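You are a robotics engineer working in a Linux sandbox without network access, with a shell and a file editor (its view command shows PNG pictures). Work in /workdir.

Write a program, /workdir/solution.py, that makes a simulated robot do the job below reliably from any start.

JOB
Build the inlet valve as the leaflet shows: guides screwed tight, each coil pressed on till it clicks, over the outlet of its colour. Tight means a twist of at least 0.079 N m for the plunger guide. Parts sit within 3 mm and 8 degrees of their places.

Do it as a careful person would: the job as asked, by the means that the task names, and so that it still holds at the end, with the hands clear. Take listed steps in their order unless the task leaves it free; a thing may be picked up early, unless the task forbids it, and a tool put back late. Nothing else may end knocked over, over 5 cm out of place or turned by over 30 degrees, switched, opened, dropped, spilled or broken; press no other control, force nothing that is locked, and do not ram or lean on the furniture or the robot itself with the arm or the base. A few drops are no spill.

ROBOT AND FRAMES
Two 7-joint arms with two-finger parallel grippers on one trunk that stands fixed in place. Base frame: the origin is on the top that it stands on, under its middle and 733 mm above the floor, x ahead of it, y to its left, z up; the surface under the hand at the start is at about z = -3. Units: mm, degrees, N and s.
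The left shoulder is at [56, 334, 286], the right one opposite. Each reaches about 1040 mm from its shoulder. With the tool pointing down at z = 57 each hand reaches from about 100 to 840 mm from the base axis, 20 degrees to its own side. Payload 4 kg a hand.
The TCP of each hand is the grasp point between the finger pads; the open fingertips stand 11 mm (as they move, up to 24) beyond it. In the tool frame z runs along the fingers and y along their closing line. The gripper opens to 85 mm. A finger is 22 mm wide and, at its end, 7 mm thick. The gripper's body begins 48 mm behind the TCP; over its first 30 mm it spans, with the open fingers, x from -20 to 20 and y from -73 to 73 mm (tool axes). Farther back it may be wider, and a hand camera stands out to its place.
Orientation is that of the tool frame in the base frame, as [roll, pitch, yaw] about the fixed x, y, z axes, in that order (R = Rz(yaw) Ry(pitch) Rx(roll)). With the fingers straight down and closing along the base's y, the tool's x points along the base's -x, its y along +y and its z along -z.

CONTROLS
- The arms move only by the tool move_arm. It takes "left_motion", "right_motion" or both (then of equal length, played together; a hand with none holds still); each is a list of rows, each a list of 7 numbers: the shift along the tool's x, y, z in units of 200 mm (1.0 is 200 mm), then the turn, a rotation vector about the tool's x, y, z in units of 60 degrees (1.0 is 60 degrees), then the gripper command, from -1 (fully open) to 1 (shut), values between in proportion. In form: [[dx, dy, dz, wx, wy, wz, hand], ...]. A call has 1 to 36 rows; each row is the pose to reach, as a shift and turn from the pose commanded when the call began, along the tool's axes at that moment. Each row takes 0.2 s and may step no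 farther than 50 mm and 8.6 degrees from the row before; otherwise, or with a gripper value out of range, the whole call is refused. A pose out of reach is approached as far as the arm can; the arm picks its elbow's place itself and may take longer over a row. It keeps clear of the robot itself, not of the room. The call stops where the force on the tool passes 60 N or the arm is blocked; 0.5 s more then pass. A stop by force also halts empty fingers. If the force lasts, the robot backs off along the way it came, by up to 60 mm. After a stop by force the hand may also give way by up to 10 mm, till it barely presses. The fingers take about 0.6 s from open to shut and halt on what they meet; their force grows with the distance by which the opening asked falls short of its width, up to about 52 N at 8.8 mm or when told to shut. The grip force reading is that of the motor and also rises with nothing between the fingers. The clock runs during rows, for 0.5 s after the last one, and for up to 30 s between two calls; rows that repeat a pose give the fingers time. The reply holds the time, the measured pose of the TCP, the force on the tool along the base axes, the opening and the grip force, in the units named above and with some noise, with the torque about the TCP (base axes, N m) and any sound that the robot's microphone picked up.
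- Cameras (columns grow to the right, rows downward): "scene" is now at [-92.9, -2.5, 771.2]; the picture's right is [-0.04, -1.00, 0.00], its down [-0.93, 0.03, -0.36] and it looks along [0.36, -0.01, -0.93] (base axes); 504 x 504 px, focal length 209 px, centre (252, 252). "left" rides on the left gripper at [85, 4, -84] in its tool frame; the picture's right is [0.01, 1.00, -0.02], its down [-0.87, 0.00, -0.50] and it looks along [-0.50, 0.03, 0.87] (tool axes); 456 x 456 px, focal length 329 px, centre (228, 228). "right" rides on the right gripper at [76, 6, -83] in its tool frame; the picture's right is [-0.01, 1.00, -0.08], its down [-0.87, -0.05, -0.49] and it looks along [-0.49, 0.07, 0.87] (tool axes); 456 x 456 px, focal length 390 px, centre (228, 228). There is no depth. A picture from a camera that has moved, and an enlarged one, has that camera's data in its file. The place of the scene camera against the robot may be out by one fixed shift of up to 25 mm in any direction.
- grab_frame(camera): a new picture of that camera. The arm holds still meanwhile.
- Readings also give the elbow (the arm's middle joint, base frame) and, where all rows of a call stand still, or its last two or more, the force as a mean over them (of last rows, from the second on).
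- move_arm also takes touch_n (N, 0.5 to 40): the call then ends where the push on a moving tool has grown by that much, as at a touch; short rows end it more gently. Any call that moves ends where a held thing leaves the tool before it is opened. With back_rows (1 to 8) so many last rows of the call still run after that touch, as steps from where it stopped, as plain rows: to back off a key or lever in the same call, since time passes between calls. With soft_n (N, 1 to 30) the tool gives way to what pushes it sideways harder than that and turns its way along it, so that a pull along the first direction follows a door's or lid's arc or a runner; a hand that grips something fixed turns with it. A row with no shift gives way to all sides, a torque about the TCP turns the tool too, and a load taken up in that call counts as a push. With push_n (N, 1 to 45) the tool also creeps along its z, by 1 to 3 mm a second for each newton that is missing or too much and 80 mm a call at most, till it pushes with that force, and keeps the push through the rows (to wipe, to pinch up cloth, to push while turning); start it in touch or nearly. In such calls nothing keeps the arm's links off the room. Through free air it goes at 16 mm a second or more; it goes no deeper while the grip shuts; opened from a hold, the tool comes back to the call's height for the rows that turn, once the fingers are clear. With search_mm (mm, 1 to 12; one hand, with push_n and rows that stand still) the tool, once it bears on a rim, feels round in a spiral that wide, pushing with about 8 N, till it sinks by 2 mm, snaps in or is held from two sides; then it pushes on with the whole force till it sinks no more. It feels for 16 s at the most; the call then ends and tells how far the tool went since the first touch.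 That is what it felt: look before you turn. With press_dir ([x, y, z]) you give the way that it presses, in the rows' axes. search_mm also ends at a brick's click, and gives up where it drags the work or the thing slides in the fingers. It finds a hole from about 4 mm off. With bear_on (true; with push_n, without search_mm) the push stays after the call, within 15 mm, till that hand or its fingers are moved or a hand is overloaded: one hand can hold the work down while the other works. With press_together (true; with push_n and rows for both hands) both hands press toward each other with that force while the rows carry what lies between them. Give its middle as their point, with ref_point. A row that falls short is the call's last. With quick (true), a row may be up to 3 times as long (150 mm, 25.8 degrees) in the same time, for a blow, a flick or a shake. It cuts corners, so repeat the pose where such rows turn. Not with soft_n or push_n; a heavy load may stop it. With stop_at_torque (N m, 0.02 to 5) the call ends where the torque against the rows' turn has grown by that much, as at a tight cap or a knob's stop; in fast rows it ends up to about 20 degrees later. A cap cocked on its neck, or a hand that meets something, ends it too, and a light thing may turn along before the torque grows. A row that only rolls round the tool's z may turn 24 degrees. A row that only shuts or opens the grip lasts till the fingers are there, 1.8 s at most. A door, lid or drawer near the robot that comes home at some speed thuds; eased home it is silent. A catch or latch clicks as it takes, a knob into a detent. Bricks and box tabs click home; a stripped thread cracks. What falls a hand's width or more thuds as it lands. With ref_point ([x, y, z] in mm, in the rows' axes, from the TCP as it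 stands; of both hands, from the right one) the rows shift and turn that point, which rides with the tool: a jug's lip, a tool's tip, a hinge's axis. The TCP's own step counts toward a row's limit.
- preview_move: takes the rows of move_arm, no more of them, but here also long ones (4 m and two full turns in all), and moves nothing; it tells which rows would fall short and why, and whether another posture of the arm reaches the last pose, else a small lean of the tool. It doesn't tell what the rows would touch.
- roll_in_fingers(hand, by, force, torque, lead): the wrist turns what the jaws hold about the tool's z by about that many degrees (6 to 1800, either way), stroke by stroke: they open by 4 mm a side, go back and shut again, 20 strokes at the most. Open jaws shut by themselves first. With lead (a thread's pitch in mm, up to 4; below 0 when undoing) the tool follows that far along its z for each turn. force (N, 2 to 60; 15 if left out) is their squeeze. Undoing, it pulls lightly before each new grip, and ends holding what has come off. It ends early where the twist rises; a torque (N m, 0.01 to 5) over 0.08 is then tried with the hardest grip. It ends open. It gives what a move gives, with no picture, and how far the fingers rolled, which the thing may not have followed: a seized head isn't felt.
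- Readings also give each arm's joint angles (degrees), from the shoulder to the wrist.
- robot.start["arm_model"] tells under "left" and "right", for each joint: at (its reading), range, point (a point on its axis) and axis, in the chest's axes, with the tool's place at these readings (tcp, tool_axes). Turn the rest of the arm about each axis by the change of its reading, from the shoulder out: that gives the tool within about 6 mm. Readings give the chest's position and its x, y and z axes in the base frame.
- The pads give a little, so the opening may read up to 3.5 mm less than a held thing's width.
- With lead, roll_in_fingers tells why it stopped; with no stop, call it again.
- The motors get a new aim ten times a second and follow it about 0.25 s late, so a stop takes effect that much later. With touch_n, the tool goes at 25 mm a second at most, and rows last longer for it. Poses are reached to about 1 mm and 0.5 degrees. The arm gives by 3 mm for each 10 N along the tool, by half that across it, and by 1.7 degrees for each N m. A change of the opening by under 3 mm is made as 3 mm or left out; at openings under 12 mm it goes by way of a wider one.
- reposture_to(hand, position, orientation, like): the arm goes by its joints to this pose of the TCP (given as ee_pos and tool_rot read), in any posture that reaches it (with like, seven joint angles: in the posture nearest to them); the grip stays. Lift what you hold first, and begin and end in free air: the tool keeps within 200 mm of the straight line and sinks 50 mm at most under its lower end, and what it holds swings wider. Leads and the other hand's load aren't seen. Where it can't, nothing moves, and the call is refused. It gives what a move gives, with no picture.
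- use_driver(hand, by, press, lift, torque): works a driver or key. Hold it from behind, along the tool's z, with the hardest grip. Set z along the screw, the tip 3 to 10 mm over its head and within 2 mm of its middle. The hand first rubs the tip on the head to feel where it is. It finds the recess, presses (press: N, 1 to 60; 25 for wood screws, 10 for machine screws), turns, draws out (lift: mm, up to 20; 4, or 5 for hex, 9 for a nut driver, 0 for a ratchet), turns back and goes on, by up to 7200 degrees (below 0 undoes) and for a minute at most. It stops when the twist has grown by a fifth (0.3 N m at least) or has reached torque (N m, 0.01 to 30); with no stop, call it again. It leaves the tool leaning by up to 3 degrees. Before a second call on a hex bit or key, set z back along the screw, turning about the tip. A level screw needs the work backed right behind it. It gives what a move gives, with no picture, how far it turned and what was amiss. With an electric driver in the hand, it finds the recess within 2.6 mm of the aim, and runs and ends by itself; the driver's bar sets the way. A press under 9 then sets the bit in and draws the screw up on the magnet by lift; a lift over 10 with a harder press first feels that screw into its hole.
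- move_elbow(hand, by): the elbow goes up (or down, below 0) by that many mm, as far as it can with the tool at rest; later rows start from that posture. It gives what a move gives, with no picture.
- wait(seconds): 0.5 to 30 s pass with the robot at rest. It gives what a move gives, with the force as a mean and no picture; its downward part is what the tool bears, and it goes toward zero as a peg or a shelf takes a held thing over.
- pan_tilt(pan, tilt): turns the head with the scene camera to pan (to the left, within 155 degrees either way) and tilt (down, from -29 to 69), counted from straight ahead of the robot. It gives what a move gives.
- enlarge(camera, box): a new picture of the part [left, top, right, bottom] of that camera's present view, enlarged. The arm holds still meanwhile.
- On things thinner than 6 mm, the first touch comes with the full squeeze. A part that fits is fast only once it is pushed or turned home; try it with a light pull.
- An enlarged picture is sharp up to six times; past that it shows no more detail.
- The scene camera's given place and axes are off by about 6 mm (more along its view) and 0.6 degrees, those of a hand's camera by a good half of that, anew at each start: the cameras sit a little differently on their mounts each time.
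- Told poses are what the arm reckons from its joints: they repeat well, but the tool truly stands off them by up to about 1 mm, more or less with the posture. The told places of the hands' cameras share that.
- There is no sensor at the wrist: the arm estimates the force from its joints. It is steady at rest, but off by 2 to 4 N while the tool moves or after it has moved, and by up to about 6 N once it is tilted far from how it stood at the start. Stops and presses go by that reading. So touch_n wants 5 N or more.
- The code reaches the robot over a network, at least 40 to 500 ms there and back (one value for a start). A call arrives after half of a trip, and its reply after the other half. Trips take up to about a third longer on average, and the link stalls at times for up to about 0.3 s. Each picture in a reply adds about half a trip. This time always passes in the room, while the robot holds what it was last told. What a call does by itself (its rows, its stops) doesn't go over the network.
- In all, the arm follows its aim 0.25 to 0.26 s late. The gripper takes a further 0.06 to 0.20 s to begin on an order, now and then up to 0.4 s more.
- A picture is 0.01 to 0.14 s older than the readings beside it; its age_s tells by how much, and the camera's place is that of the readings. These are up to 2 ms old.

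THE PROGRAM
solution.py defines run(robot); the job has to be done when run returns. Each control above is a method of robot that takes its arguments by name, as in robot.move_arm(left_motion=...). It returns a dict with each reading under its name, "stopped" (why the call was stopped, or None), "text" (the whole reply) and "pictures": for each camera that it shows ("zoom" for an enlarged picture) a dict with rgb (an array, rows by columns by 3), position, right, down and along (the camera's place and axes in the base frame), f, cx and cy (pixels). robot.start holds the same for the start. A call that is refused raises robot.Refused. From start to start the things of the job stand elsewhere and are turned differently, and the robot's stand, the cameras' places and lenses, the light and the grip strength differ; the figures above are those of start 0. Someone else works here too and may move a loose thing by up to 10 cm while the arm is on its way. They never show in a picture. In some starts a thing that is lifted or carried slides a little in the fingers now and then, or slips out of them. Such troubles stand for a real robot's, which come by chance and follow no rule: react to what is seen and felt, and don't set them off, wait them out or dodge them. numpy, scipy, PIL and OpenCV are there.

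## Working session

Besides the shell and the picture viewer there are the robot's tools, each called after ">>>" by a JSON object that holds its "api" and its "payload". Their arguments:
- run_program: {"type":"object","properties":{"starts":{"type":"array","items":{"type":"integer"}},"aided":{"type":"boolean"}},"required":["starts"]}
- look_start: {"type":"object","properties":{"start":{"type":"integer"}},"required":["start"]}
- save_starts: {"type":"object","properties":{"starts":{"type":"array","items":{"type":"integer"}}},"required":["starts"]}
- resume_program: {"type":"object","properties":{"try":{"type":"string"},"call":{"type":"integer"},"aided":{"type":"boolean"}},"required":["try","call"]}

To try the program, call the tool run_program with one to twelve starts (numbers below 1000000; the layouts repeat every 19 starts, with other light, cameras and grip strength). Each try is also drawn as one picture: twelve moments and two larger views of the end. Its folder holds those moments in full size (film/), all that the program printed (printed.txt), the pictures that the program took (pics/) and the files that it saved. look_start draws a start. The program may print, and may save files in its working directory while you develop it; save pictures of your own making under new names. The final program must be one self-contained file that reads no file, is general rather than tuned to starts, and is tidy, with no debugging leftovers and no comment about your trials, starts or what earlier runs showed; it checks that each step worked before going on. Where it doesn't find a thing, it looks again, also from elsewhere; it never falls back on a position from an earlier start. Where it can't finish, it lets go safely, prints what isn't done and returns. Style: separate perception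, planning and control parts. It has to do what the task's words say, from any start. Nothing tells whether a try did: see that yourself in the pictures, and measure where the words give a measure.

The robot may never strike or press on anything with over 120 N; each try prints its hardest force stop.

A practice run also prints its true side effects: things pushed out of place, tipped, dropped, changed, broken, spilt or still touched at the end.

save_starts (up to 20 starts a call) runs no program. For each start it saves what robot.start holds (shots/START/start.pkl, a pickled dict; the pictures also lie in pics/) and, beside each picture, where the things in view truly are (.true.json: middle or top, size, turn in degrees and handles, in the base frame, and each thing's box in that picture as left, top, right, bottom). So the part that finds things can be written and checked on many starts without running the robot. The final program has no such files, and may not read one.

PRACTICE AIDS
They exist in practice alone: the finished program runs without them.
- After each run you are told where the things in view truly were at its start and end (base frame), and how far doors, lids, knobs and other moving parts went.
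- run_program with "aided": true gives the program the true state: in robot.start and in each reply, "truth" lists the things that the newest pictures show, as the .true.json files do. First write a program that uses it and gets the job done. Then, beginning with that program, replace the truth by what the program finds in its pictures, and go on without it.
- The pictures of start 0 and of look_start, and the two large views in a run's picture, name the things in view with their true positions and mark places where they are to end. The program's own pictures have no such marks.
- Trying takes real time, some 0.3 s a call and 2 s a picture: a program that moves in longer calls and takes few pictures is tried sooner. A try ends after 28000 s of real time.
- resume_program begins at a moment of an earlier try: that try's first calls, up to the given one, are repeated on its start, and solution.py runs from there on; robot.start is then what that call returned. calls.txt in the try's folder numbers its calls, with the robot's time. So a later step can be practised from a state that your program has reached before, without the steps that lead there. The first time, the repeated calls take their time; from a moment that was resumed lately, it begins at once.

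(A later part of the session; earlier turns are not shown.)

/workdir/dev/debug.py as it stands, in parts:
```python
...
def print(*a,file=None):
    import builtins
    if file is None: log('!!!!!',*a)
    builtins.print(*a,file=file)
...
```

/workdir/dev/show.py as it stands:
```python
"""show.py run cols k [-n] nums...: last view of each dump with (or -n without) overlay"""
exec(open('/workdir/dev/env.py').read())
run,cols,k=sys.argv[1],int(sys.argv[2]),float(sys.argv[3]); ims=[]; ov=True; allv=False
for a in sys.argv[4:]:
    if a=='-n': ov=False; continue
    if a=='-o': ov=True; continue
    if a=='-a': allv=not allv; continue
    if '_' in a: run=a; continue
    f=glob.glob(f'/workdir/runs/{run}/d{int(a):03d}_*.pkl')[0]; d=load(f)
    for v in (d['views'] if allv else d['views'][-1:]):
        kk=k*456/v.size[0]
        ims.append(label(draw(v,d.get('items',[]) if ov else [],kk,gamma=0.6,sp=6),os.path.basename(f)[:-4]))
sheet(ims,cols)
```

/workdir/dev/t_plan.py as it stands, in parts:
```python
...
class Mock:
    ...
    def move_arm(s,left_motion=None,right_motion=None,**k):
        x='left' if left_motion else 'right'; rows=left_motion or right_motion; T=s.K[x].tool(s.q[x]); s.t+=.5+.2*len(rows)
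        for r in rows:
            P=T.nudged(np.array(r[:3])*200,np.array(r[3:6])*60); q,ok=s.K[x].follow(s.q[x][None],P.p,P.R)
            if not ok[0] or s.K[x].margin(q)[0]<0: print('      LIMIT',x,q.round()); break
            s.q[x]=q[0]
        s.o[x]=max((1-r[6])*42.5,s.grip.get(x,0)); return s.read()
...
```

View /workdir/dev/m.png

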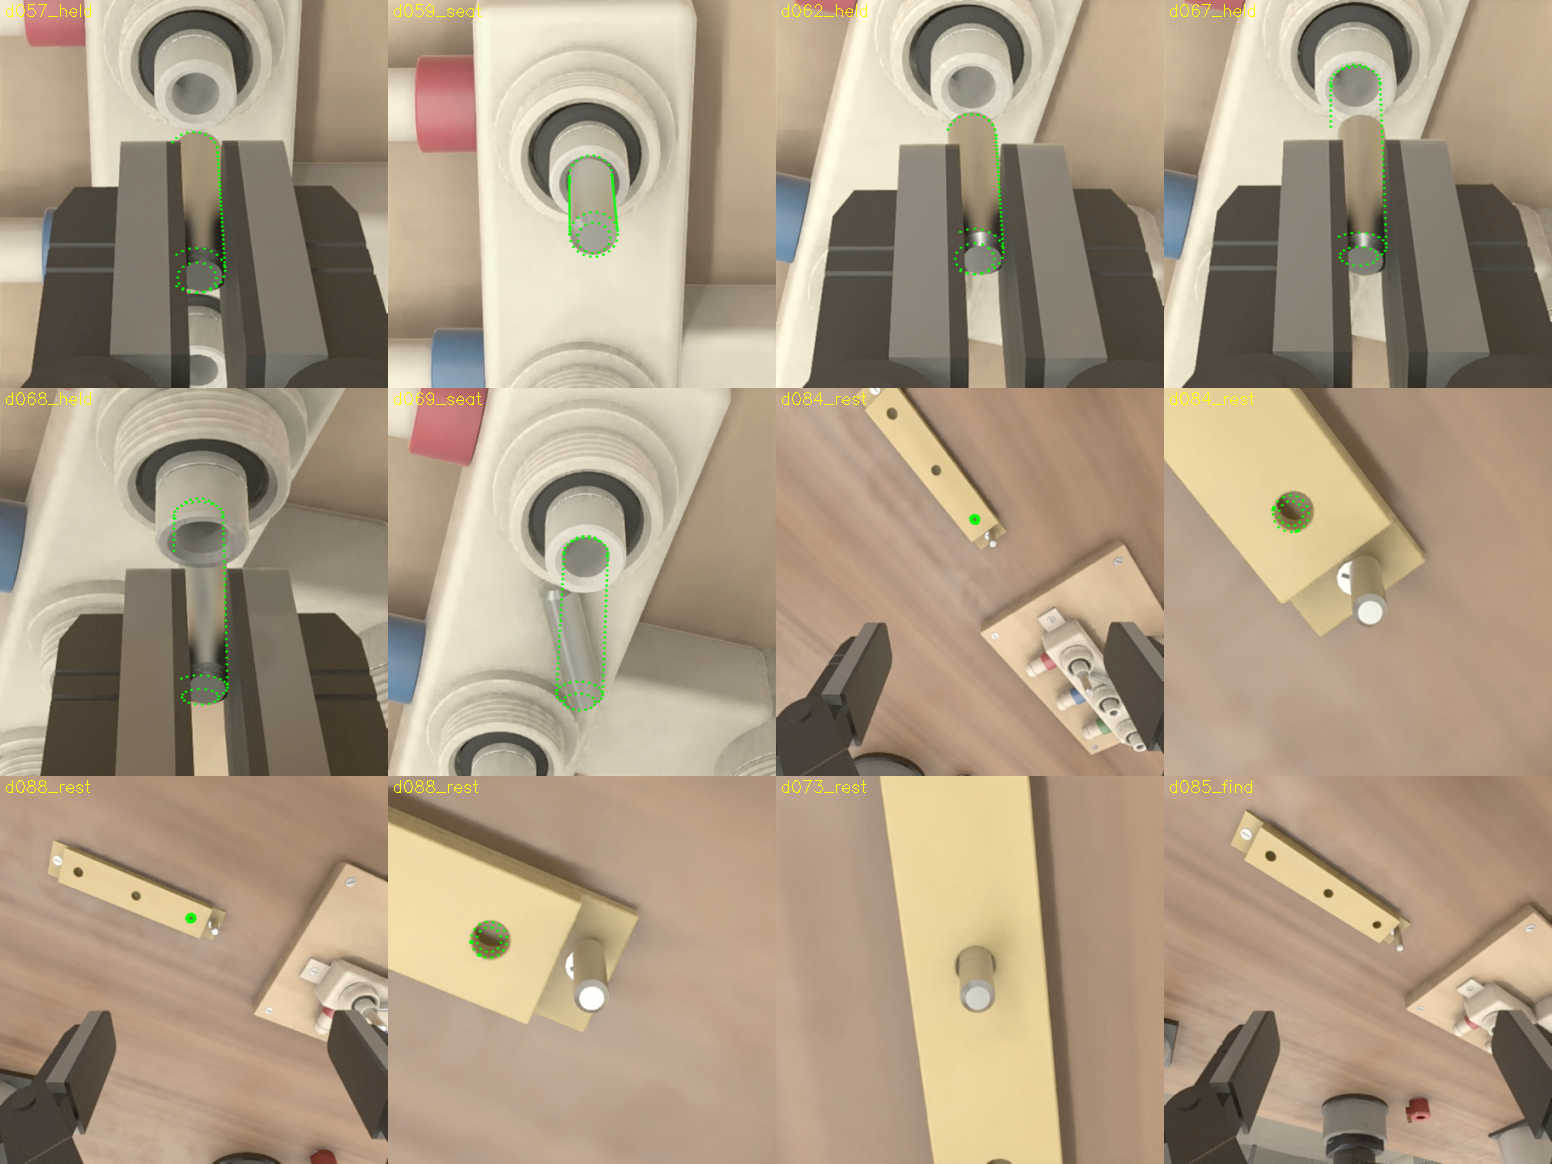

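```bash
cd /workdir && sed -n '/^\[550/,/^\[571/p' runs/025_start0/log.txt | cut -c1-190; sed -n '/===== sieve/,$p' runs/025_start0/log.txt | grep -v route | head -22 | cut -c1-150; echo; sed -n '/^\[47[0-9]/,/^\[533/p' runs/025_start1/log.txt | grep -v route | cut -c1-150
```

```text
[550 942s/708] held coil 0.87 d [ 1.17 -0.65  0.26] rot [0.27 0.85 0.31] d083_held
[550 942s/709] valve d [ 0.04 -0.02 -0.  ] rot [0. 0. 0.]
[553 952s/715]   move_arm l  [384.1, 41.2, 92.4] F [1.4, -2.1, -0.2] o 30.0 touch  []
[555 952s/717] held coil 0.91 d [-0.63  0.03 -0.21] rot [ 0.04 -0.91  0.02] d084_held
[556 954s/718]   move_arm l {'push_n': 25.0} [384.6, 41.1, 91.4] F [-2.6, 4.2, 23.7] o 30.0  {'heard': 'snap'} []
[556 954s/718] let go at [ 0.09 52.09 61.36]
[558 957s/720] !!!!! coil over the red outlet: the left hand fell short: out of reach
[559 958s/720] ===== coil over the red outlet
[559 958s/720] go left [374.  42. 176.] tilt 0 yaw -160 cost 0.0/0.1 open 85.0 q [ 42  24   0 102   0  54 -62]
[564 961s/723] seat coil 0.88 d [-0.08 -0.09 -0.01] rot [-0.41  0.32  0.24] d085_seat
[564 961s/723] ===== coil over the blue outlet
[564 961s/723] go left [275. -86.  30.] tilt 0 yaw -150 cost 0.0/0.2 open 44.5 q [ 62  32   0  96   0  52 -92]
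[568 963s/727] found cb(274,-86)0.95 p/90(298,9)0.75 d086_find
[568 963s/727] rest coil 0.85 d [ 0.27 -0.66 -0.04] rot [-0.63  1.09  6.17] d087_rest
[568 963s/727] go left [276. -86.  30.] tilt 1 yaw -144 cost 0.0/0.1 open 44.5 q [ 61  32   0  97  -2  52 -96]
[575 974s/732] took left coil o 30.0 gf 45.9 grip [ 0.42 -0.03 10.75]
[577 977s/734] go left [382. -11.  92.] tilt 0 yaw 178 cost 0.0/1.8 open 38.5 q [ 46  29   0  93   0  57 -45]
[582 980s/737] held coil 0.85 d [ 0.64 -0.22  0.13] rot [-0.15  1.21 -0.07] d088_held
[582 980s/738] valve d [ 0.32 -0.32 -0.  ] rot [-0.01  0.    0.01]
[585 990s/745]   move_arm l  [382.2, -11.4, 93.6] F [-1.2, -0.1, 0.3] o 30.0 touch  []
[587 990s/746] held coil 0.87 d [0.25 0.29 0.13] rot [0.12 0.06 0.02] d089_held
[588 993s/748]   move_arm l {'push_n': 25.0} [382.4, -11.6, 93.4] F [-6.8, 6.0, 25.8] o 30.0   []
[589 994s/749]   move_arm l {'push_n': 45.0} [382.2, -11.3, 91.6] F [-10.3, 9.9, 44.3] o 30.0  {'heard': 'snap'} []
[589 994s/749] let go at [ 0.41 -0.06 60.19]
[591 998s/751] !!!!! coil over the blue outlet: the left hand fell short: out of reach
[592 998s/751] ===== coil over the blue outlet
[592 998s/752] go left [373. -10. 176.] tilt 0 yaw -160 cost 0.0/0.1 open 85.0 q [ 47  28   0  95   0  57 -67]
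[597 1001s/754] seat coil 0.90 d [-0.09  0.01 -0.44] rot [0.08 0.42 0.31] d090_seat
[597 1001s/754] ===== coil over the green outlet
[597 1001s/754] go left [504. -15.  30.] tilt 0 yaw -135 cost 0.0/0.1 open 44.5 q [ 38  42   0  75   0  62 -83]
[601 1004s/758] found cg(504,-16)0.98 d091_find
[601 1004s/758] rest coil 0.84 d [-0.17 -0.03 -0.11] rot [-0.76  0.97  2.84] d092_rest
[601 1004s/758] go left [505. -16.  30.] tilt 1 yaw -177 cost 0.0/0.3 open 44.5 q [ 37  43   0  74  -1  63 -39]
[608 1018s/764] took left coil o 30.0 gf 45.6 grip [-0.5   0.02 10.44]
[610 1021s/766] go left [382. -63.  92.] tilt 0 yaw 178 cost 0.0/1.6 open 38.5 q [ 51  34   0  85   0  61 -49]
[615 1023s/769] held coil 0.88 d [ 0.36 -0.18  0.41] rot [ 0.49  1.05 -0.36] d093_held
[615 1023s/769] valve d [ 0.13 -0.36 -0.  ] rot [0.   0.01 0.  ]
[618 1034s/776]   move_arm l  [382.0, -63.1, 93.1] F [-0.1, -0.7, 1.6] o 30.0 touch  []
[620 1034s/777] held coil 0.88 d [-0.14 -0.26 -0.14] rot [ 0.11 -0.17  0.  ] d094_held
[621 1036s/778]   move_arm l {'push_n': 25.0} [382.0, -63.5, 92.9] F [-4.8, 4.3, 24.3] o 30.0   []
[622 1038s/780]   move_arm l {'push_n': 45.0} [381.6, -63.1, 91.8] F [-9.4, 10.8, 44.7] o 30.0  {'heard': 'snap'} []
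[622 1038s/780] let go at [ -0.19 -51.69  60.71]
[624 1041s/782] !!!!! coil over the green outlet: the left hand fell short: out of reach
[625 1042s/782] ===== coil over the green outlet
[625 1042s/783] go left [371. -62. 176.] tilt 0 yaw -160 cost 0.0/0.1 open 85.0 q [ 51  33   0  87   0  60 -71]
[630 1045s/789] seat coil 0.89 d [-0.12 -0.08 -0.5 ] rot [-0.32  0.5   0.45] d095_seat
[630 1045s/789] ===== sieve in the inlet
[630 1045s/790] go left [ 188. -338.   33.] tilt 15 yaw 45 cost 2.1/3.6 open 38.0 q [ 71  52   1  58 -15  64  70]
[631 1047s/791]    route left 1
[636 1057s/795] found s(184,-342)1.11 d096_find
[636 1057s/796] rest sieve 0.98 d [-0.39  0.44  0.15] rot [ 0.16 -0.37 -0.  ] d097_rest
[636 1057s/796] go left [ 189. -341.   33.] tilt 15 yaw -165 cost 2.1/3.2 open 38.0 q [ 70  62   0  36 -15  84 -83]
[640 1062s/800] found s(184,-342)1.08 d098_find
[640 1062s/800] rest sieve 0.89 d [-0.2   0.36 -0.08] rot [-0.1   0.56  0.  ] d099_rest
[640 1062s/800] go left [ 188. -338.   33.] tilt 15 yaw 45 cost 2.1/3.1 open 38.0 q [ 71  52   1  58 -16  64  71]
[644 1068s/804] found s(183,-341)1.12 d100_find
[644 1068s/804] rest sieve 0.96 d [-0.04 -0.01  0.13] rot [ 0.18 -0.24 -0.  ] d101_rest
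[644 1068s/804] go left [ 189. -341.   33.] tilt 15 yaw -165 cost 2.1/3.2 open 38.0 q [ 70  62   0  35 -15  84 -83]
[648 1074s/808] found s(183,-342)1.08 d102_find
[648 1074s/808] rest sieve 0.88 d [ 0.32  0.42 -0.05] rot [-0.06  0.43  0.  ] d103_rest
[648 1074s/808] go left [ 188. -338.   33.] tilt 15 yaw 45 cost 2.1/3.1 open 38.0 q [ 71  52   1  58 -16  64  71]
[652 1080s/812] found s(184,-341)1.10 d104_find
[652 1080s/812] rest sieve 0.97 d [-0.37 -0.06  0.11] rot [ 0.17 -0.38 -0.  ] d105_rest
[652 1080s/813] go left [ 189. -341.   33.] tilt 15 yaw -165 cost 2.1/3.2 open 38.0 q [ 70  62   0  36 -15  84 -83]
[656 1086s/817] found s(183,-341)1.08 d106_find
[656 1086s/817] rest sieve 0.89 d [-0.35  0.16 -0.07] rot [-0.07  0.6   0.  ] d107_rest
[656 1086s/817] go left [ 188. -338.   33.] tilt 15 yaw 45 cost 2.1/3.1 open 38.0 q [ 71  52   1  58 -16  64  71]
[660 1092s/821] found s(184,-342)1.12 d108_find
[660 1092s/821] rest sieve 0.97 d [-0.23  0.19  0.06] rot [ 0.1  -0.74 -0.  ] d109_rest
[660 1092s/821] go left [ 188. -341.   33.] tilt 14 yaw -165 cost 2.1/3.2 open 38.0 q [ 70  62   0  36 -15  83 -83]
[664 1098s/825] found s(183,-342)1.08 d110_find
[664 1098s/825] rest sieve 0.91 d [-0.27  0.35 -0.03] rot [-0.25  0.3  -0.  ] d111_rest
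[664 1098s/825] !!!!! sieve in the inlet: no sieve could be gripped
[664 1098s/825] ===== sieve in the inlet
[664 1098s/826] go left [ 188. -338.   33.] tilt 15 yaw 45 cost 2.1/3.1 open 38.0 q [ 71  52   1  59 -16  64  71]
[668 1104s/829] found s(183,-341)1.12 d112_find
[668 1104s/830] rest sieve 0.96 d [ 0.21 -0.04  0.02] rot [ 0.05 -0.54  0.  ] d113_rest
[668 1104s/830] go left [ 188. -341.   33.] tilt 14 yaw -165 cost 2.1/3.2 open 38.0 q [ 70  62   0  36 -15  83 -83]
[672 1110s/834] found s(183,-341)1.08 d114_find
[672 1110s/834] rest sieve 0.89 d [ 0.08 -0.19 -0.06] rot [-0.27  0.35  0.  ] d115_rest
[672 1110s/834] go left [ 188. -338.   33.] tilt 15 yaw 45 cost 2.1/3.1 open 38.0 q [ 71  52   1  59 -16  64  71]
[676 1116s/838] found s(183,-342)1.10 d116_find
[676 1116s/838] rest sieve 0.95 d [-0.03  0.45  0.08] rot [ 0.01 -0.18 -0.  ] d117_rest
[676 1116s/839] go left [ 189. -340.   33.] tilt 15 yaw -165 cost 2.1/3.2 open 38.0 q [ 70  62   0  36 -15  83 -83]
[680 1122s/842] found s(184,-341)1.08 d118_find
[680 1122s/842] rest sieve 0.90 d [-0.01 -0.07 -0.03] rot [-0.11  0.21  0.  ] d119_rest
[680 1122s/842] go left [ 188. -338.   33.] tilt 15 yaw 45 cost 2.1/3.1 open 38.0 q [ 71  52   1  59 -16  64  71]
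[684 1127s/846] found s(183,-341)1.12 d120_find
[684 1127s/846] rest sieve 0.96 d [ 0.05 -0.08  0.01] rot [ 0.26 -0.67  0.  ] d121_rest
[684 1127s/846] go left [ 189. -340.   33.] tilt 14 yaw -165 cost 2.1/3.2 open 38.0 q [ 70  62   0  36 -15  84 -83]
[688 1133s/850] found s(184,-341)1.09 d122_find
[688 1133s/850] rest sieve 0.92 d [ 0.08 -0.13 -0.04] rot [-0.06  0.29  0.  ] d123_rest
[688 1133s/850] go left [ 188. -338.   33.] tilt 15 yaw 45 cost 2.1/3.1 open 38.0 q [ 71  52   1  58 -16  64  71]
[692 1139s/854] found s(183,-341)1.11 d124_find
[692 1139s/854] rest sieve 0.91 d [ 0.04 -0.15  0.03] rot [ 0.3  -0.17 -0.  ] d125_rest
[692 1139s/854] go left [ 189. -341.   33.] tilt 15 yaw -165 cost 2.1/3.2 open 38.0 q [ 70  63   0  35 -15  84 -83]
[696 1145s/857] found s(183,-341)1.09 d126_find
[696 1145s/858] rest sieve 0.90 d [ 0.03 -0.27 -0.09] rot [-0.18  0.49  0.  ] d127_rest
[696 1145s/858] !!!!! sieve in the inlet: no sieve could be gripped
[696 1145s/858] ===== sieve in the inlet
[696 1145s/858] go left [ 188. -338.   33.] tilt 15 yaw 45 cost 2.1/3.1 open 38.0 q [ 71  52   1  59 -16  64  71]
[700 1151s/862] found s(184,-341)1.11 d128_find
[700 1151s/862] rest sieve 0.95 d [-0.44  0.1   0.14] rot [ 0.16 -0.21 -0.  ] d129_rest
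[700 1151s/862] go left [ 189. -340.   33.] tilt 15 yaw -165 cost 2.1/3.2 open 38.0 q [ 70  62   0  36 -15  84 -83]
[704 1157s/866] found s(184,-341)1.07 d130_find
[704 1157s/866] rest sieve 0.86 d [ 0.13 -0.14 -0.05] rot [0.04 0.21 0.  ] d131_rest
[704 1157s/866] go left [ 188. -338.   33.] tilt 15 yaw 45 cost 2.1/3.1 open 38.0 q [ 71  52   1  58 -16  64  71]
[708 1163s/870] found s(183,-341)1.10 d132_find
[708 1163s/870] rest sieve 0.95 d [ 0.02 -0.22  0.04] rot [ 0.18 -0.5  -0.  ] d133_rest
[708 1163s/870] go left [ 189. -341.   33.] tilt 14 yaw -165 cost 2.1/3.2 open 38.0 q [ 70  62   0  36 -15  84 -83]
[712 1168s/873] found s(184,-341)1.08 d134_find
[712 1168s/874] rest sieve 0.84 d [-0.25 -0.18 -0.06] rot [-0.19  0.19  0.  ] d135_rest
[712 1168s/874] go left [ 188. -338.   33.] tilt 15 yaw 45 cost 2.1/3.2 open 38.0 q [ 71  52   1  59 -16  64  71]
[716 1174s/878] found s(184,-341)1.12 d136_find
[716 1174s/878] rest sieve 0.96 d [-0.24 -0.03  0.02] rot [ 0.08 -0.6  -0.  ] d137_rest
[716 1174s/878] go left [ 189. -340.   33.] tilt 14 yaw -165 cost 2.1/3.2 open 38.0 q [ 70  62   0  36 -15  83 -83]
[720 1180s/881] found s(184,-341)1.08 d138_find
[720 1180s/882] rest sieve 0.88 d [-0.03 -0.06 -0.09] rot [-0.09  0.29  0.  ] d139_rest
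[720 1180s/882] go left [ 188. -338.   33.] tilt 15 yaw 45 cost 2.1/3.1 open 38.0 q [ 71  52   1  59 -16  64  71]
[724 1186s/885] found s(184,-341)1.11 d140_find
[724 1186s/885] rest sieve 0.97 d [-0.31 -0.17  0.06] rot [ 0.29 -0.63 -0.  ] d141_rest
[724 1186s/886] go left [ 188. -340.   33.] tilt 14 yaw -165 cost 2.1/3.2 open 38.0 q [ 70  62   0  36 -15  84 -83]
[728 1192s/889] found s(183,-341)1.09 d142_find
[728 1192s/889] rest sieve 0.91 d [ 0.08 -0.27 -0.06] rot [-0.11  0.5  -0.  ] d143_rest
[728 1192s/890] !!!!! sieve in the inlet: no sieve could be gripped
[728 1192s/890] ===== sieve in the inlet
[728 1192s/890] go left [ 188. -338.   33.] tilt 15 yaw 45 cost 2.1/3.1 open 38.0 q [ 71  52   1  58 -16  64  71]
[732 1198s/894] found s(183,-341)1.11 d144_find
[732 1198s/894] rest sieve 0.98 d [-0.11 -0.14  0.15] rot [ 0.1  -0.49 -0.  ] d145_rest
[732 1198s/894] go left [ 189. -341.   33.] tilt 14 yaw -165 cost 2.1/3.2 open 38.0 q [ 70  62   0  36 -15  83 -83]
[736 1204s/898] found s(184,-342)1.09 d146_find
[736 1204s/898] rest sieve 0.89 d [-0.19  0.47 -0.04] rot [0.16 0.36 0.  ] d147_rest
[736 1204s/898] go left [ 188. -338.   33.] tilt 15 yaw 45 cost 2.1/3.1 open 38.0 q [ 71  52   1  58 -16  65  71]
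[740 1210s/901] found s(183,-342)1.11 d148_find
[740 1210s/902] rest sieve 0.97 d [0.1  0.5  0.15] rot [ 0.14 -0.24 -0.  ] d149_rest
[740 1210s/902] go left [ 189. -341.   33.] tilt 15 yaw -165 cost 2.1/3.2 open 38.0 q [ 70  62   0  36 -15  84 -83]
[744 1215s/905] found s(183,-341)1.08 d150_find
[744 1215s/906] rest sieve 0.91 d [ 0.22 -0.04 -0.06] rot [-0.02  0.47 -0.  ] d151_rest
[744 1215s/906] go left [ 188. -338.   33.] tilt 15 yaw 45 cost 2.1/3.1 open 38.0 q [ 71  52   1  58 -16  64  71]
[748 1221s/909] found s(184,-341)1.11 d152_find
[748 1221s/909] rest sieve 0.97 d [-0.18 -0.11  0.09] rot [ 0.01 -0.45 -0.  ] d153_rest
[748 1221s/910] go left [ 189. -340.   33.] tilt 15 yaw -165 cost 2.1/3.2 open 38.0 q [ 70  62   0  36 -15  83 -83]
[752 1227s/913] found s(184,-341)1.08 d154_find
[752 1227s/913] rest sieve 0.89 d [-0.1  -0.29 -0.01] rot [-0.33  0.35  0.  ] d155_rest
[752 1227s/914] go left [ 188. -338.   33.] tilt 15 yaw 45 cost 2.1/3.1 open 38.0 q [ 71  52   1  59 -16  64  71]
[756 1233s/917] found s(184,-341)1.11 d156_find
[756 1233s/917] rest sieve 0.93 d [-0.24 -0.27 -0.03] rot [-0.23 -0.49  0.  ] d157_rest
[756 1233s/918] go left [ 189. -340.   33.] tilt 15 yaw -165 cost 2.1/3.2 open 38.0 q [ 70  62   0  37 -15  83 -83]
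[760 1239s/921] found s(183,-342)1.09 d158_find
[760 1239s/921] rest sieve 0.92 d [-0.14  0.46 -0.07] rot [0.14 0.32 0.  ] d159_rest
[760 1239s/922] !!!!! sieve in the inlet: no sieve could be gripped
[760 1239s/922] ===== sieve in the inlet
[760 1239s/922] go left [ 188. -338.   33.] tilt 15 yaw 45 cost 2.1/3.1 open 38.0 q [ 71  52   1  58 -16  65  71]
[764 1245s/926] found s(183,-342)1.12 d160_find
[764 1245s/926] rest sieve 0.96 d [ 0.31  0.41 -0.01] rot [ 0.21 -0.71 -0.  ] d161_rest
[764 1245s/926] go left [ 188. -341.   33.] tilt 14 yaw -165 cost 2.1/3.2 open 38.0 q [ 70  62   0  36 -15  84 -83]
[768 1251s/930] found s(183,-341)1.08 d162_find
[768 1251s/930] rest sieve 0.91 d [ 0.08  0.06 -0.04] rot [-0.3   0.45  0.  ] d163_rest
[768 1251s/930] go left [ 188. -338.   33.] tilt 16 yaw 45 cost 2.1/3.1 open 38.0 q [ 71  52   1  59 -16  64  71]
[772 1257s/933] found s(183,-341)1.12 d164_find
[772 1257s/934] rest sieve 0.97 d [-0.11 -0.02  0.03] rot [ 0.1  -0.29 -0.  ] d165_rest
[772 1257s/934] go left [ 189. -340.   33.] tilt 15 yaw -165 cost 2.1/3.2 open 38.0 q [ 70  62   0  36 -15  84 -83]
[776 1262s/937] found s(184,-341)1.10 d166_find
[776 1262s/938] rest sieve 0.90 d [-0.12 -0.03 -0.08] rot [-0.16  0.5   0.  ] d167_rest
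[776 1262s/938] go left [ 188. -338.   33.] tilt 15 yaw 45 cost 2.1/3.1 open 38.0 q [ 71  52   1  59 -16  64  71]
[780 1268s/941] found s(183,-341)1.11 d168_find
[780 1268s/941] rest sieve 0.94 d [-0.05 -0.14  0.01] rot [ 0.34 -0.23 -0.  ] d169_rest
[780 1268s/942] go left [ 189. -340.   33.] tilt 15 yaw -165 cost 2.1/3.2 open 38.0 q [ 70  63   0  35 -15  84 -83]
[784 1274s/945] found s(183,-341)1.09 d170_find
[784 1274s/945] rest sieve 0.92 d [ 0.3   0.04 -0.03] rot [-0.28  0.48 -0.  ] d171_rest
[784 1274s/946] go left [ 188. -338.   33.] tilt 16 yaw 45 cost 2.1/3.1 open 38.0 q [ 71  52   1  59 -16  64  71]
[788 1280s/949] found s(184,-341)1.12 d172_find
[788 1280s/949] rest sieve 0.96 d [-0.45  0.13  0.09] rot [ 0.14 -0.23 -0.  ] d173_rest
[788 1280s/950] go left [ 189. -340.   33.] tilt 15 yaw -165 cost 2.1/3.2 open 38.0 q [ 70  62   0  36 -15  84 -83]
[792 1286s/953] found s(184,-341)1.08 d174_find
[792 1286s/953] rest sieve 0.89 d [-0.22 -0.04 -0.05] rot [-0.09  0.29  0.  ] d175_rest
[792 1286s/953] !!!!! sieve in the inlet: no sieve could be gripped
[792 1286s/953] ===== sieve in the inlet
[792 1286s/954] go left [ 188. -338.   33.] tilt 15 yaw 45 cost 2.1/3.1 open 38.0 q [ 71  52   1  59 -16  64  71]
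[796 1292s/957] found s(183,-342)1.12 d176_find
[796 1292s/957] rest sieve 0.97 d [0.2  0.49 0.04] rot [ 0.22 -0.34 -0.  ] d177_rest
[796 1292s/958] go left [ 189. -340.   33.] tilt 15 yaw -165 cost 2.1/3.2 open 38.0 q [ 70  62   0  35 -15  84 -83]
[800 1298s/962] found s(184,-341)1.07 d178_find
[800 1298s/962] rest sieve 0.91 d [-0.17 -0.13 -0.03] rot [-0.04  0.23  0.  ] d179_rest
[800 1298s/962] go left [ 188. -338.   33.] tilt 15 yaw 45 cost 2.1/3.1 open 38.0 q [ 71  52   1  58 -16  64  71]
[804 1304s/966] found s(184,-341)1.12 d180_find
[804 1304s/966] rest sieve 0.80 d [-0.17 -0.09  0.04] rot [-0.05 -0.32 -0.  ] d181_rest
[804 1304s/966] go left [ 189. -340.   33.] tilt 15 yaw -165 cost 2.1/3.2 open 38.0 q [ 70  62   0  36 -15  83 -83]
[808 1310s/970] found s(183,-341)1.10 d182_find
[808 1310s/970] rest sieve 0.90 d [-0.01  0.16 -0.03] rot [-0.41  0.55  0.  ] d183_rest
[808 1310s/970] go left [ 188. -338.   33.] tilt 16 yaw 45 cost 2.1/3.1 open 38.0 q [ 71  52   1  59 -16  64  71]
[812 1316s/974] found s(184,-341)1.11 d184_find
[812 1316s/974] rest sieve 0.95 d [-0.57 -0.04  0.07] rot [ 0.18 -0.13 -0.  ] d185_rest
[812 1316s/974] go left [ 189. -340.   33.] tilt 15 yaw -165 cost 2.1/3.2 open 38.0 q [ 70  62   0  35 -15  84 -83]
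[816 1322s/978] found s(184,-341)1.08 d186_find
[816 1322s/978] rest sieve 0.88 d [-0.25 -0.33 -0.06] rot [-0.09  0.4   0.  ] d187_rest
[816 1322s/979] go left [ 188. -338.   33.] tilt 15 yaw 45 cost 2.1/3.1 open 38.0 q [ 71  52   1  58 -16  64  71]
[820 1328s/982] found s(183,-342)1.12 d188_find
[820 1328s/982] rest sieve 0.93 d [ 0.13  0.36 -0.03] rot [ 0.03 -0.35  0.  ] d189_rest
[820 1328s/983] go left [ 189. -341.   33.] tilt 15 yaw -165 cost 2.1/3.2 open 38.0 q [ 70  62   0  36 -15  83 -83]
[824 1334s/987] found s(184,-341)1.09 d190_find
[824 1334s/987] rest sieve 0.88 d [-0.01  0.04  0.02] rot [-0.11  0.22 -0.  ] d191_rest
[824 1334s/987] !!!!! sieve in the inlet: no sieve could be gripped
[824 1334s/987] ===== sieve in the inlet
[824 1334s/988] go left [ 188. -338.   33.] tilt 15 yaw 45 cost 2.1/3.1 open 38.0 q [ 71  52   1  59 -16  64  71]
[828 1340s/992] found s(183,-341)1.12 d192_find
[828 1340s/992] rest sieve 0.96 d [-0.42 -0.1   0.13] rot [-0.04 -0.07 -0.  ] d193_rest
[828 1340s/992] go left [ 189. -340.   33.] tilt 15 yaw -165 cost 2.1/3.2 open 38.0 q [ 70  62   0  36 -15  83 -83]
[832 1346s/996] found s(184,-341)1.08 d194_find
[832 1346s/997] rest sieve 0.88 d [-0.42 -0.15 -0.06] rot [-0.29  0.1   0.  ] d195_rest
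[832 1346s/997] go left [ 188. -338.   33.] tilt 15 yaw 45 cost 2.1/3.2 open 38.0 q [ 71  51   1  59 -16  63  71]
[836 1352s/1001] found s(183,-341)1.11 d196_find
[836 1352s/1001] rest sieve 0.95 d [-0.39 -0.31  0.05] rot [-0.06 -0.08 -0.  ] d197_rest
[836 1352s/1002] go left [ 188. -340.   33.] tilt 15 yaw -165 cost 2.1/3.2 open 38.0 q [ 70  62   0  36 -15  83 -83]
[840 1358s/1006] found s(183,-341)1.10 d198_find
[840 1358s/1006] rest sieve 0.90 d [-0.19 -0.16 -0.08] rot [-0.15  0.59  0.  ] d199_rest
[840 1358s/1007] go left [ 188. -338.   33.] tilt 16 yaw 45 cost 2.1/3.1 open 38.0 q [ 71  52   1  58 -16  64  71]
[844 1364s/1011] found s(184,-342)1.11 d200_find
[844 1364s/1011] rest sieve 0.80 d [-0.35  0.12  0.05] rot [ 0.25 -0.19 -0.  ] d201_rest
[844 1364s/1011] go left [ 188. -340.   33.] tilt 15 yaw 30 cost 2.1/2.8 open 38.0 q [ 70  57   0  48 -16  74  84]
[851 1374s/1017] took left sieve o 24.8 gf 26.1 grip [-4.58 -0.22 12.76]
[853 1377s/1019] go left [443. -10.  81.] tilt 15 yaw 28 cost 0.0/3.2 open 32.0 q [ 34  41   1  80 -15  67 125]
[858 1380s/1023] held sieve 0.93 d [-0.26  0.28  0.29] rot [ 0.34 -1.13  0.1 ] d202_held
[858 1380s/1023] valve d [0.14 0.03 0.04] rot [-0.   -0.    0.01]
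[863 1387s/1029] held sieve 0.96 d [-0.29  0.17 -0.11] rot [-0.01  0.48 -0.  ] d203_held
[863 1387s/1029] let go at [56.05 -0.45 46.95]
[867 1390s/1032] seat sieve 0.94 d [ 0.06  0.17 -0.73] rot [ 1.56 -0.2  -0.  ] d204_seat
[868 1392s/1033]    route left 2
[870 1400s/1036] !!!!! The valve is built.
[870 1400s/1036] END 
[870 1400s/1036] !!!!! real 1036 s
[630 1045s/789] ===== sieve in the inlet
[630 1045s/790] go left [ 188. -338.   33.] tilt 15 yaw 45 cost 2.1/3.6 open 38.0 q [ 71  52   1  58 -15  64  70]
[636 1057s/795] found s(184,-342)1.11 d096_find
[636 1057s/796] rest sieve 0.98 d [-0.39  0.44  0.15] rot [ 0.16 -0.37 -0.  ] d097_rest
[636 1057s/796] go left [ 189. -341.   33.] tilt 15 yaw -165 cost 2.1/3.2 open 38.0 q [ 70  62   0  36 -15  84 -83]
[640 1062s/800] found s(184,-342)1.08 d098_find
[640 1062s/800] rest sieve 0.89 d [-0.2   0.36 -0.08] rot [-0.1   0.56  0.  ] d099_rest
[640 1062s/800] go left [ 188. -338.   33.] tilt 15 yaw 45 cost 2.1/3.1 open 38.0 q [ 71  52   1  58 -16  64  71]
[644 1068s/804] found s(183,-341)1.12 d100_find
[644 1068s/804] rest sieve 0.96 d [-0.04 -0.01  0.13] rot [ 0.18 -0.24 -0.  ] d101_rest
[644 1068s/804] go left [ 189. -341.   33.] tilt 15 yaw -165 cost 2.1/3.2 open 38.0 q [ 70  62   0  35 -15  84 -83]
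[648 1074s/808] found s(183,-342)1.08 d102_find
[648 1074s/808] rest sieve 0.88 d [ 0.32  0.42 -0.05] rot [-0.06  0.43  0.  ] d103_rest
[648 1074s/808] go left [ 188. -338.   33.] tilt 15 yaw 45 cost 2.1/3.1 open 38.0 q [ 71  52   1  58 -16  64  71]
[652 1080s/812] found s(184,-341)1.10 d104_find
[652 1080s/812] rest sieve 0.97 d [-0.37 -0.06  0.11] rot [ 0.17 -0.38 -0.  ] d105_rest
[652 1080s/813] go left [ 189. -341.   33.] tilt 15 yaw -165 cost 2.1/3.2 open 38.0 q [ 70  62   0  36 -15  84 -83]
[656 1086s/817] found s(183,-341)1.08 d106_find
[656 1086s/817] rest sieve 0.89 d [-0.35  0.16 -0.07] rot [-0.07  0.6   0.  ] d107_rest
[656 1086s/817] go left [ 188. -338.   33.] tilt 15 yaw 45 cost 2.1/3.1 open 38.0 q [ 71  52   1  58 -16  64  71]
[660 1092s/821] found s(184,-342)1.12 d108_find
[660 1092s/821] rest sieve 0.97 d [-0.23  0.19  0.06] rot [ 0.1  -0.74 -0.  ] d109_rest

[470 692s/527] held guide 0.85 d [-0.64  0.16 -0.14] rot [-0.24  1.14  0.  ] d073_held
[470 692s/527] let go at [-0.48  0.6  45.57]
[473 752s/570]   roll_in_fingers r  [272.2, -47.6, 90.3] F [-0.5, -0.2, 0.1] o 22.0 the twist at the wrist rose to the torque asked for {'fingers roll
[476 753s/572] seat guide 0.81 d [0.03 0.12 0.28] rot [0.41 0.16 0.  ] d074_seat
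[476 753s/572] ===== guide over the green outlet
[476 753s/573] go right [373.  36.  30.] tilt 19 yaw -86 cost 2.8/5.9 open 41.5 q [ 40  47   1  71 -12  78  60]
[481 757s/580] found g/103(370,20)0.59 p/90(293,-18)0.46 d/103(363,0)0.36 p/90(291,11)0.46 p/90(356,-36)0.38 d/103(380,39)0.36 p/90(351,51)0.35 p/90(3
[497 770s/596] found cr(340,-171)0.97 cg(304,-241)1.02 cb(246,-179)0.97 g/103(367,20)0.77 p(167,415)0.40 p(169,-398)0.40 d076_find
[497 770s/597] go left [374.  36.  32.] tilt 19 yaw 94 cost 3.6/6.0 open 41.5 q [ 33  41   1  83 -12  73  59]
[504 787s/609] found g/103(367,19)0.58 d077_find
[520 800s/624] found cr(340,-171)0.96 cg(304,-241)1.02 cb(246,-179)0.97 g/103(367,20)0.77 p(169,417)0.46 p(169,-398)0.40 d078_find
[520 800s/625] go left [374.  36.  32.] tilt 19 yaw 94 cost 3.6/6.1 open 41.5 q [ 33  41   1  83 -12  73  59]
[526 816s/634] found g/103(372,19)0.63 p/90(354,12)0.36 d079_find
[526 816s/634] rest guide 0.53 d [-0.27  0.67  0.5 ] rot [ 1.29 -0.   -0.67] d080_rest
[526 816s/635] go left [378.  36.  30.] tilt 19 yaw 94 cost 2.8/4.9 open 41.5 q [ 34  42   1  81 -11  74  58]
[533 828s/641] took left guide o 28.0 gf 41.9 grip [-7.5  -0.53 -5.15]
```

```bash
cd /workdir && python3 dev/show.py 025_start1 3 1 -a 80 -n 77; cat > solution.py <<'E'
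def run(robot):
    def s(t,r): print(t,r['left_ee_pos'],r['left_tool_rot'],r['left_wrist_force'],r['left_opening'],r['stopped'] if 'stopped' in r else '',r.get('heard'))
    s('start',robot.start); g=1-2*20.5/85; o=1-2*38/85
    s('press',robot.move_arm(left_motion=[[0,0,0,0,0,0,g]]*5,push_n=25))
    s('open',robot.move_arm(left_motion=[[0,0,0,0,0,0,o]]))
    s('up',robot.move_arm(left_motion=[[0,0,-.1*i,0,0,0,o] for i in (1,2,3,4)]))
    s('rest',robot.move_arm(left_motion=[[0,0,0,0,0,0,o]]))
    r=robot.grab_frame(camera='left'); print([t for t in r['truth'] if 'coil' in t['name']][:1])
E
```

```text
(no output)
```

View /workdir/dev/m.png

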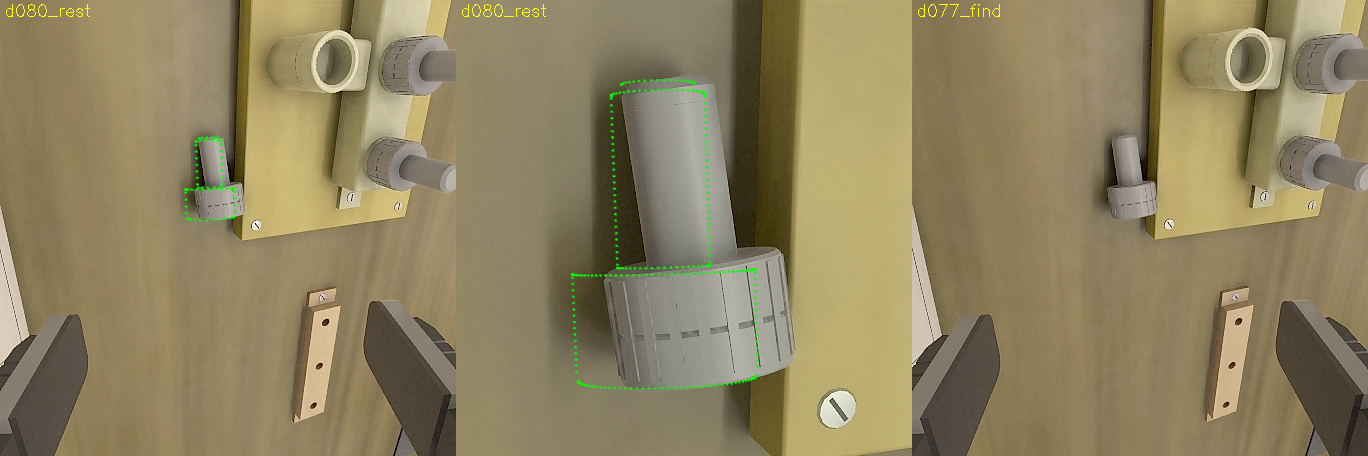

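>>> {"api": "resume_program", "payload": {"try": "025_start0", "call": 555, "aided": true}}

```text
start 0: the program ran to its end; ended at 958 s after 5 calls; force stops 0; side effects: none; picture: runs/026_start0/film.png
truly, at the start (base frame, mm): steel plunger middle [391.0, 269.0, 14.0], turned -92.0 degrees; valve diaphragm middle [309.0, 77.0, 4.0], turned 160.0 degrees; steel plunger middle [390.0, 224.0, 14.0], turned -92.0 degrees; valve diaphragm middle [396.0, -134.0, 4.0], turned 44.0 degrees; steel plunger middle [389.0, 179.0, 14.0], turned -92.0 degrees; inlet sieve middle [184.0, -342.0, 7.0], turned -42.0 degrees; plunger guide middle [472.0, 163.0, 9.0], turned 116.0 degrees; red valve coil middle [206.0, -181.0, 10.0], turned -19.0 degrees; plunger guide middle [471.0, 398.0, 9.0], turned 136.0 degrees; blue valve coil middle [278.0, -85.0, 10.0], turned -53.0 degrees; plunger guide middle [548.0, 244.0, 9.0], turned 128.0 degrees; green valve coil middle [508.0, -16.0, 10.0], turned -87.0 degrees; inlet valve leaflet middle [688.0, -100.0, 129.0], turned -98.0 degrees
truly, at the end (base frame, mm): steel plunger middle [299.0, 9.0, 0.0], turned -58.0 degrees; inlet sieve middle [184.0, -342.0, 7.0], turned -42.0 degrees; plunger guide middle [383.0, -11.0, 63.0], turned -121.0 degrees; red valve coil middle [387.0, 41.0, 71.0], turned -92.0 degrees; plunger guide middle [384.0, 41.0, 63.0], turned 163.0 degrees; blue valve coil middle [278.0, -85.0, 10.0], turned -53.0 degrees; plunger guide middle [381.0, -63.0, 63.0], turned -118.0 degrees; green valve coil middle [508.0, -16.0, 10.0], turned -87.0 degrees; inlet valve leaflet middle [688.0, -100.0, 129.0], turned -98.0 degrees
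start [384.0, 41.2, 92.5] [179.6, 0.8, -2.0] [1.1, -2.2, -0.1] 30.0 None None
press [384.3, 40.6, 91.2] [179.7, 0.6, -1.9] [-3.6, 3.1, 23.9] 30.0 None snap
open [384.3, 40.7, 91.1] [179.7, 0.7, -1.9] [0.2, -1.6, -1.0] 38.0 None None
up [384.6, 41.8, 159.2] [179.7, 0.6, -1.9] [0.4, -0.5, -1.0] 38.0 None None
rest [384.5, 41.6, 158.7] [179.7, 0.7, -1.9] [0.5, -0.5, -0.9] 38.0 None None
[{'name': 'red valve coil', 'centre': [387.0, 41.0, 71.0], 'size': [30.0, 36.0, 26.0], 'yaw': -92.0, 'tilt': 0, 'foot_top_z': [58.0, 84.0]}]
```

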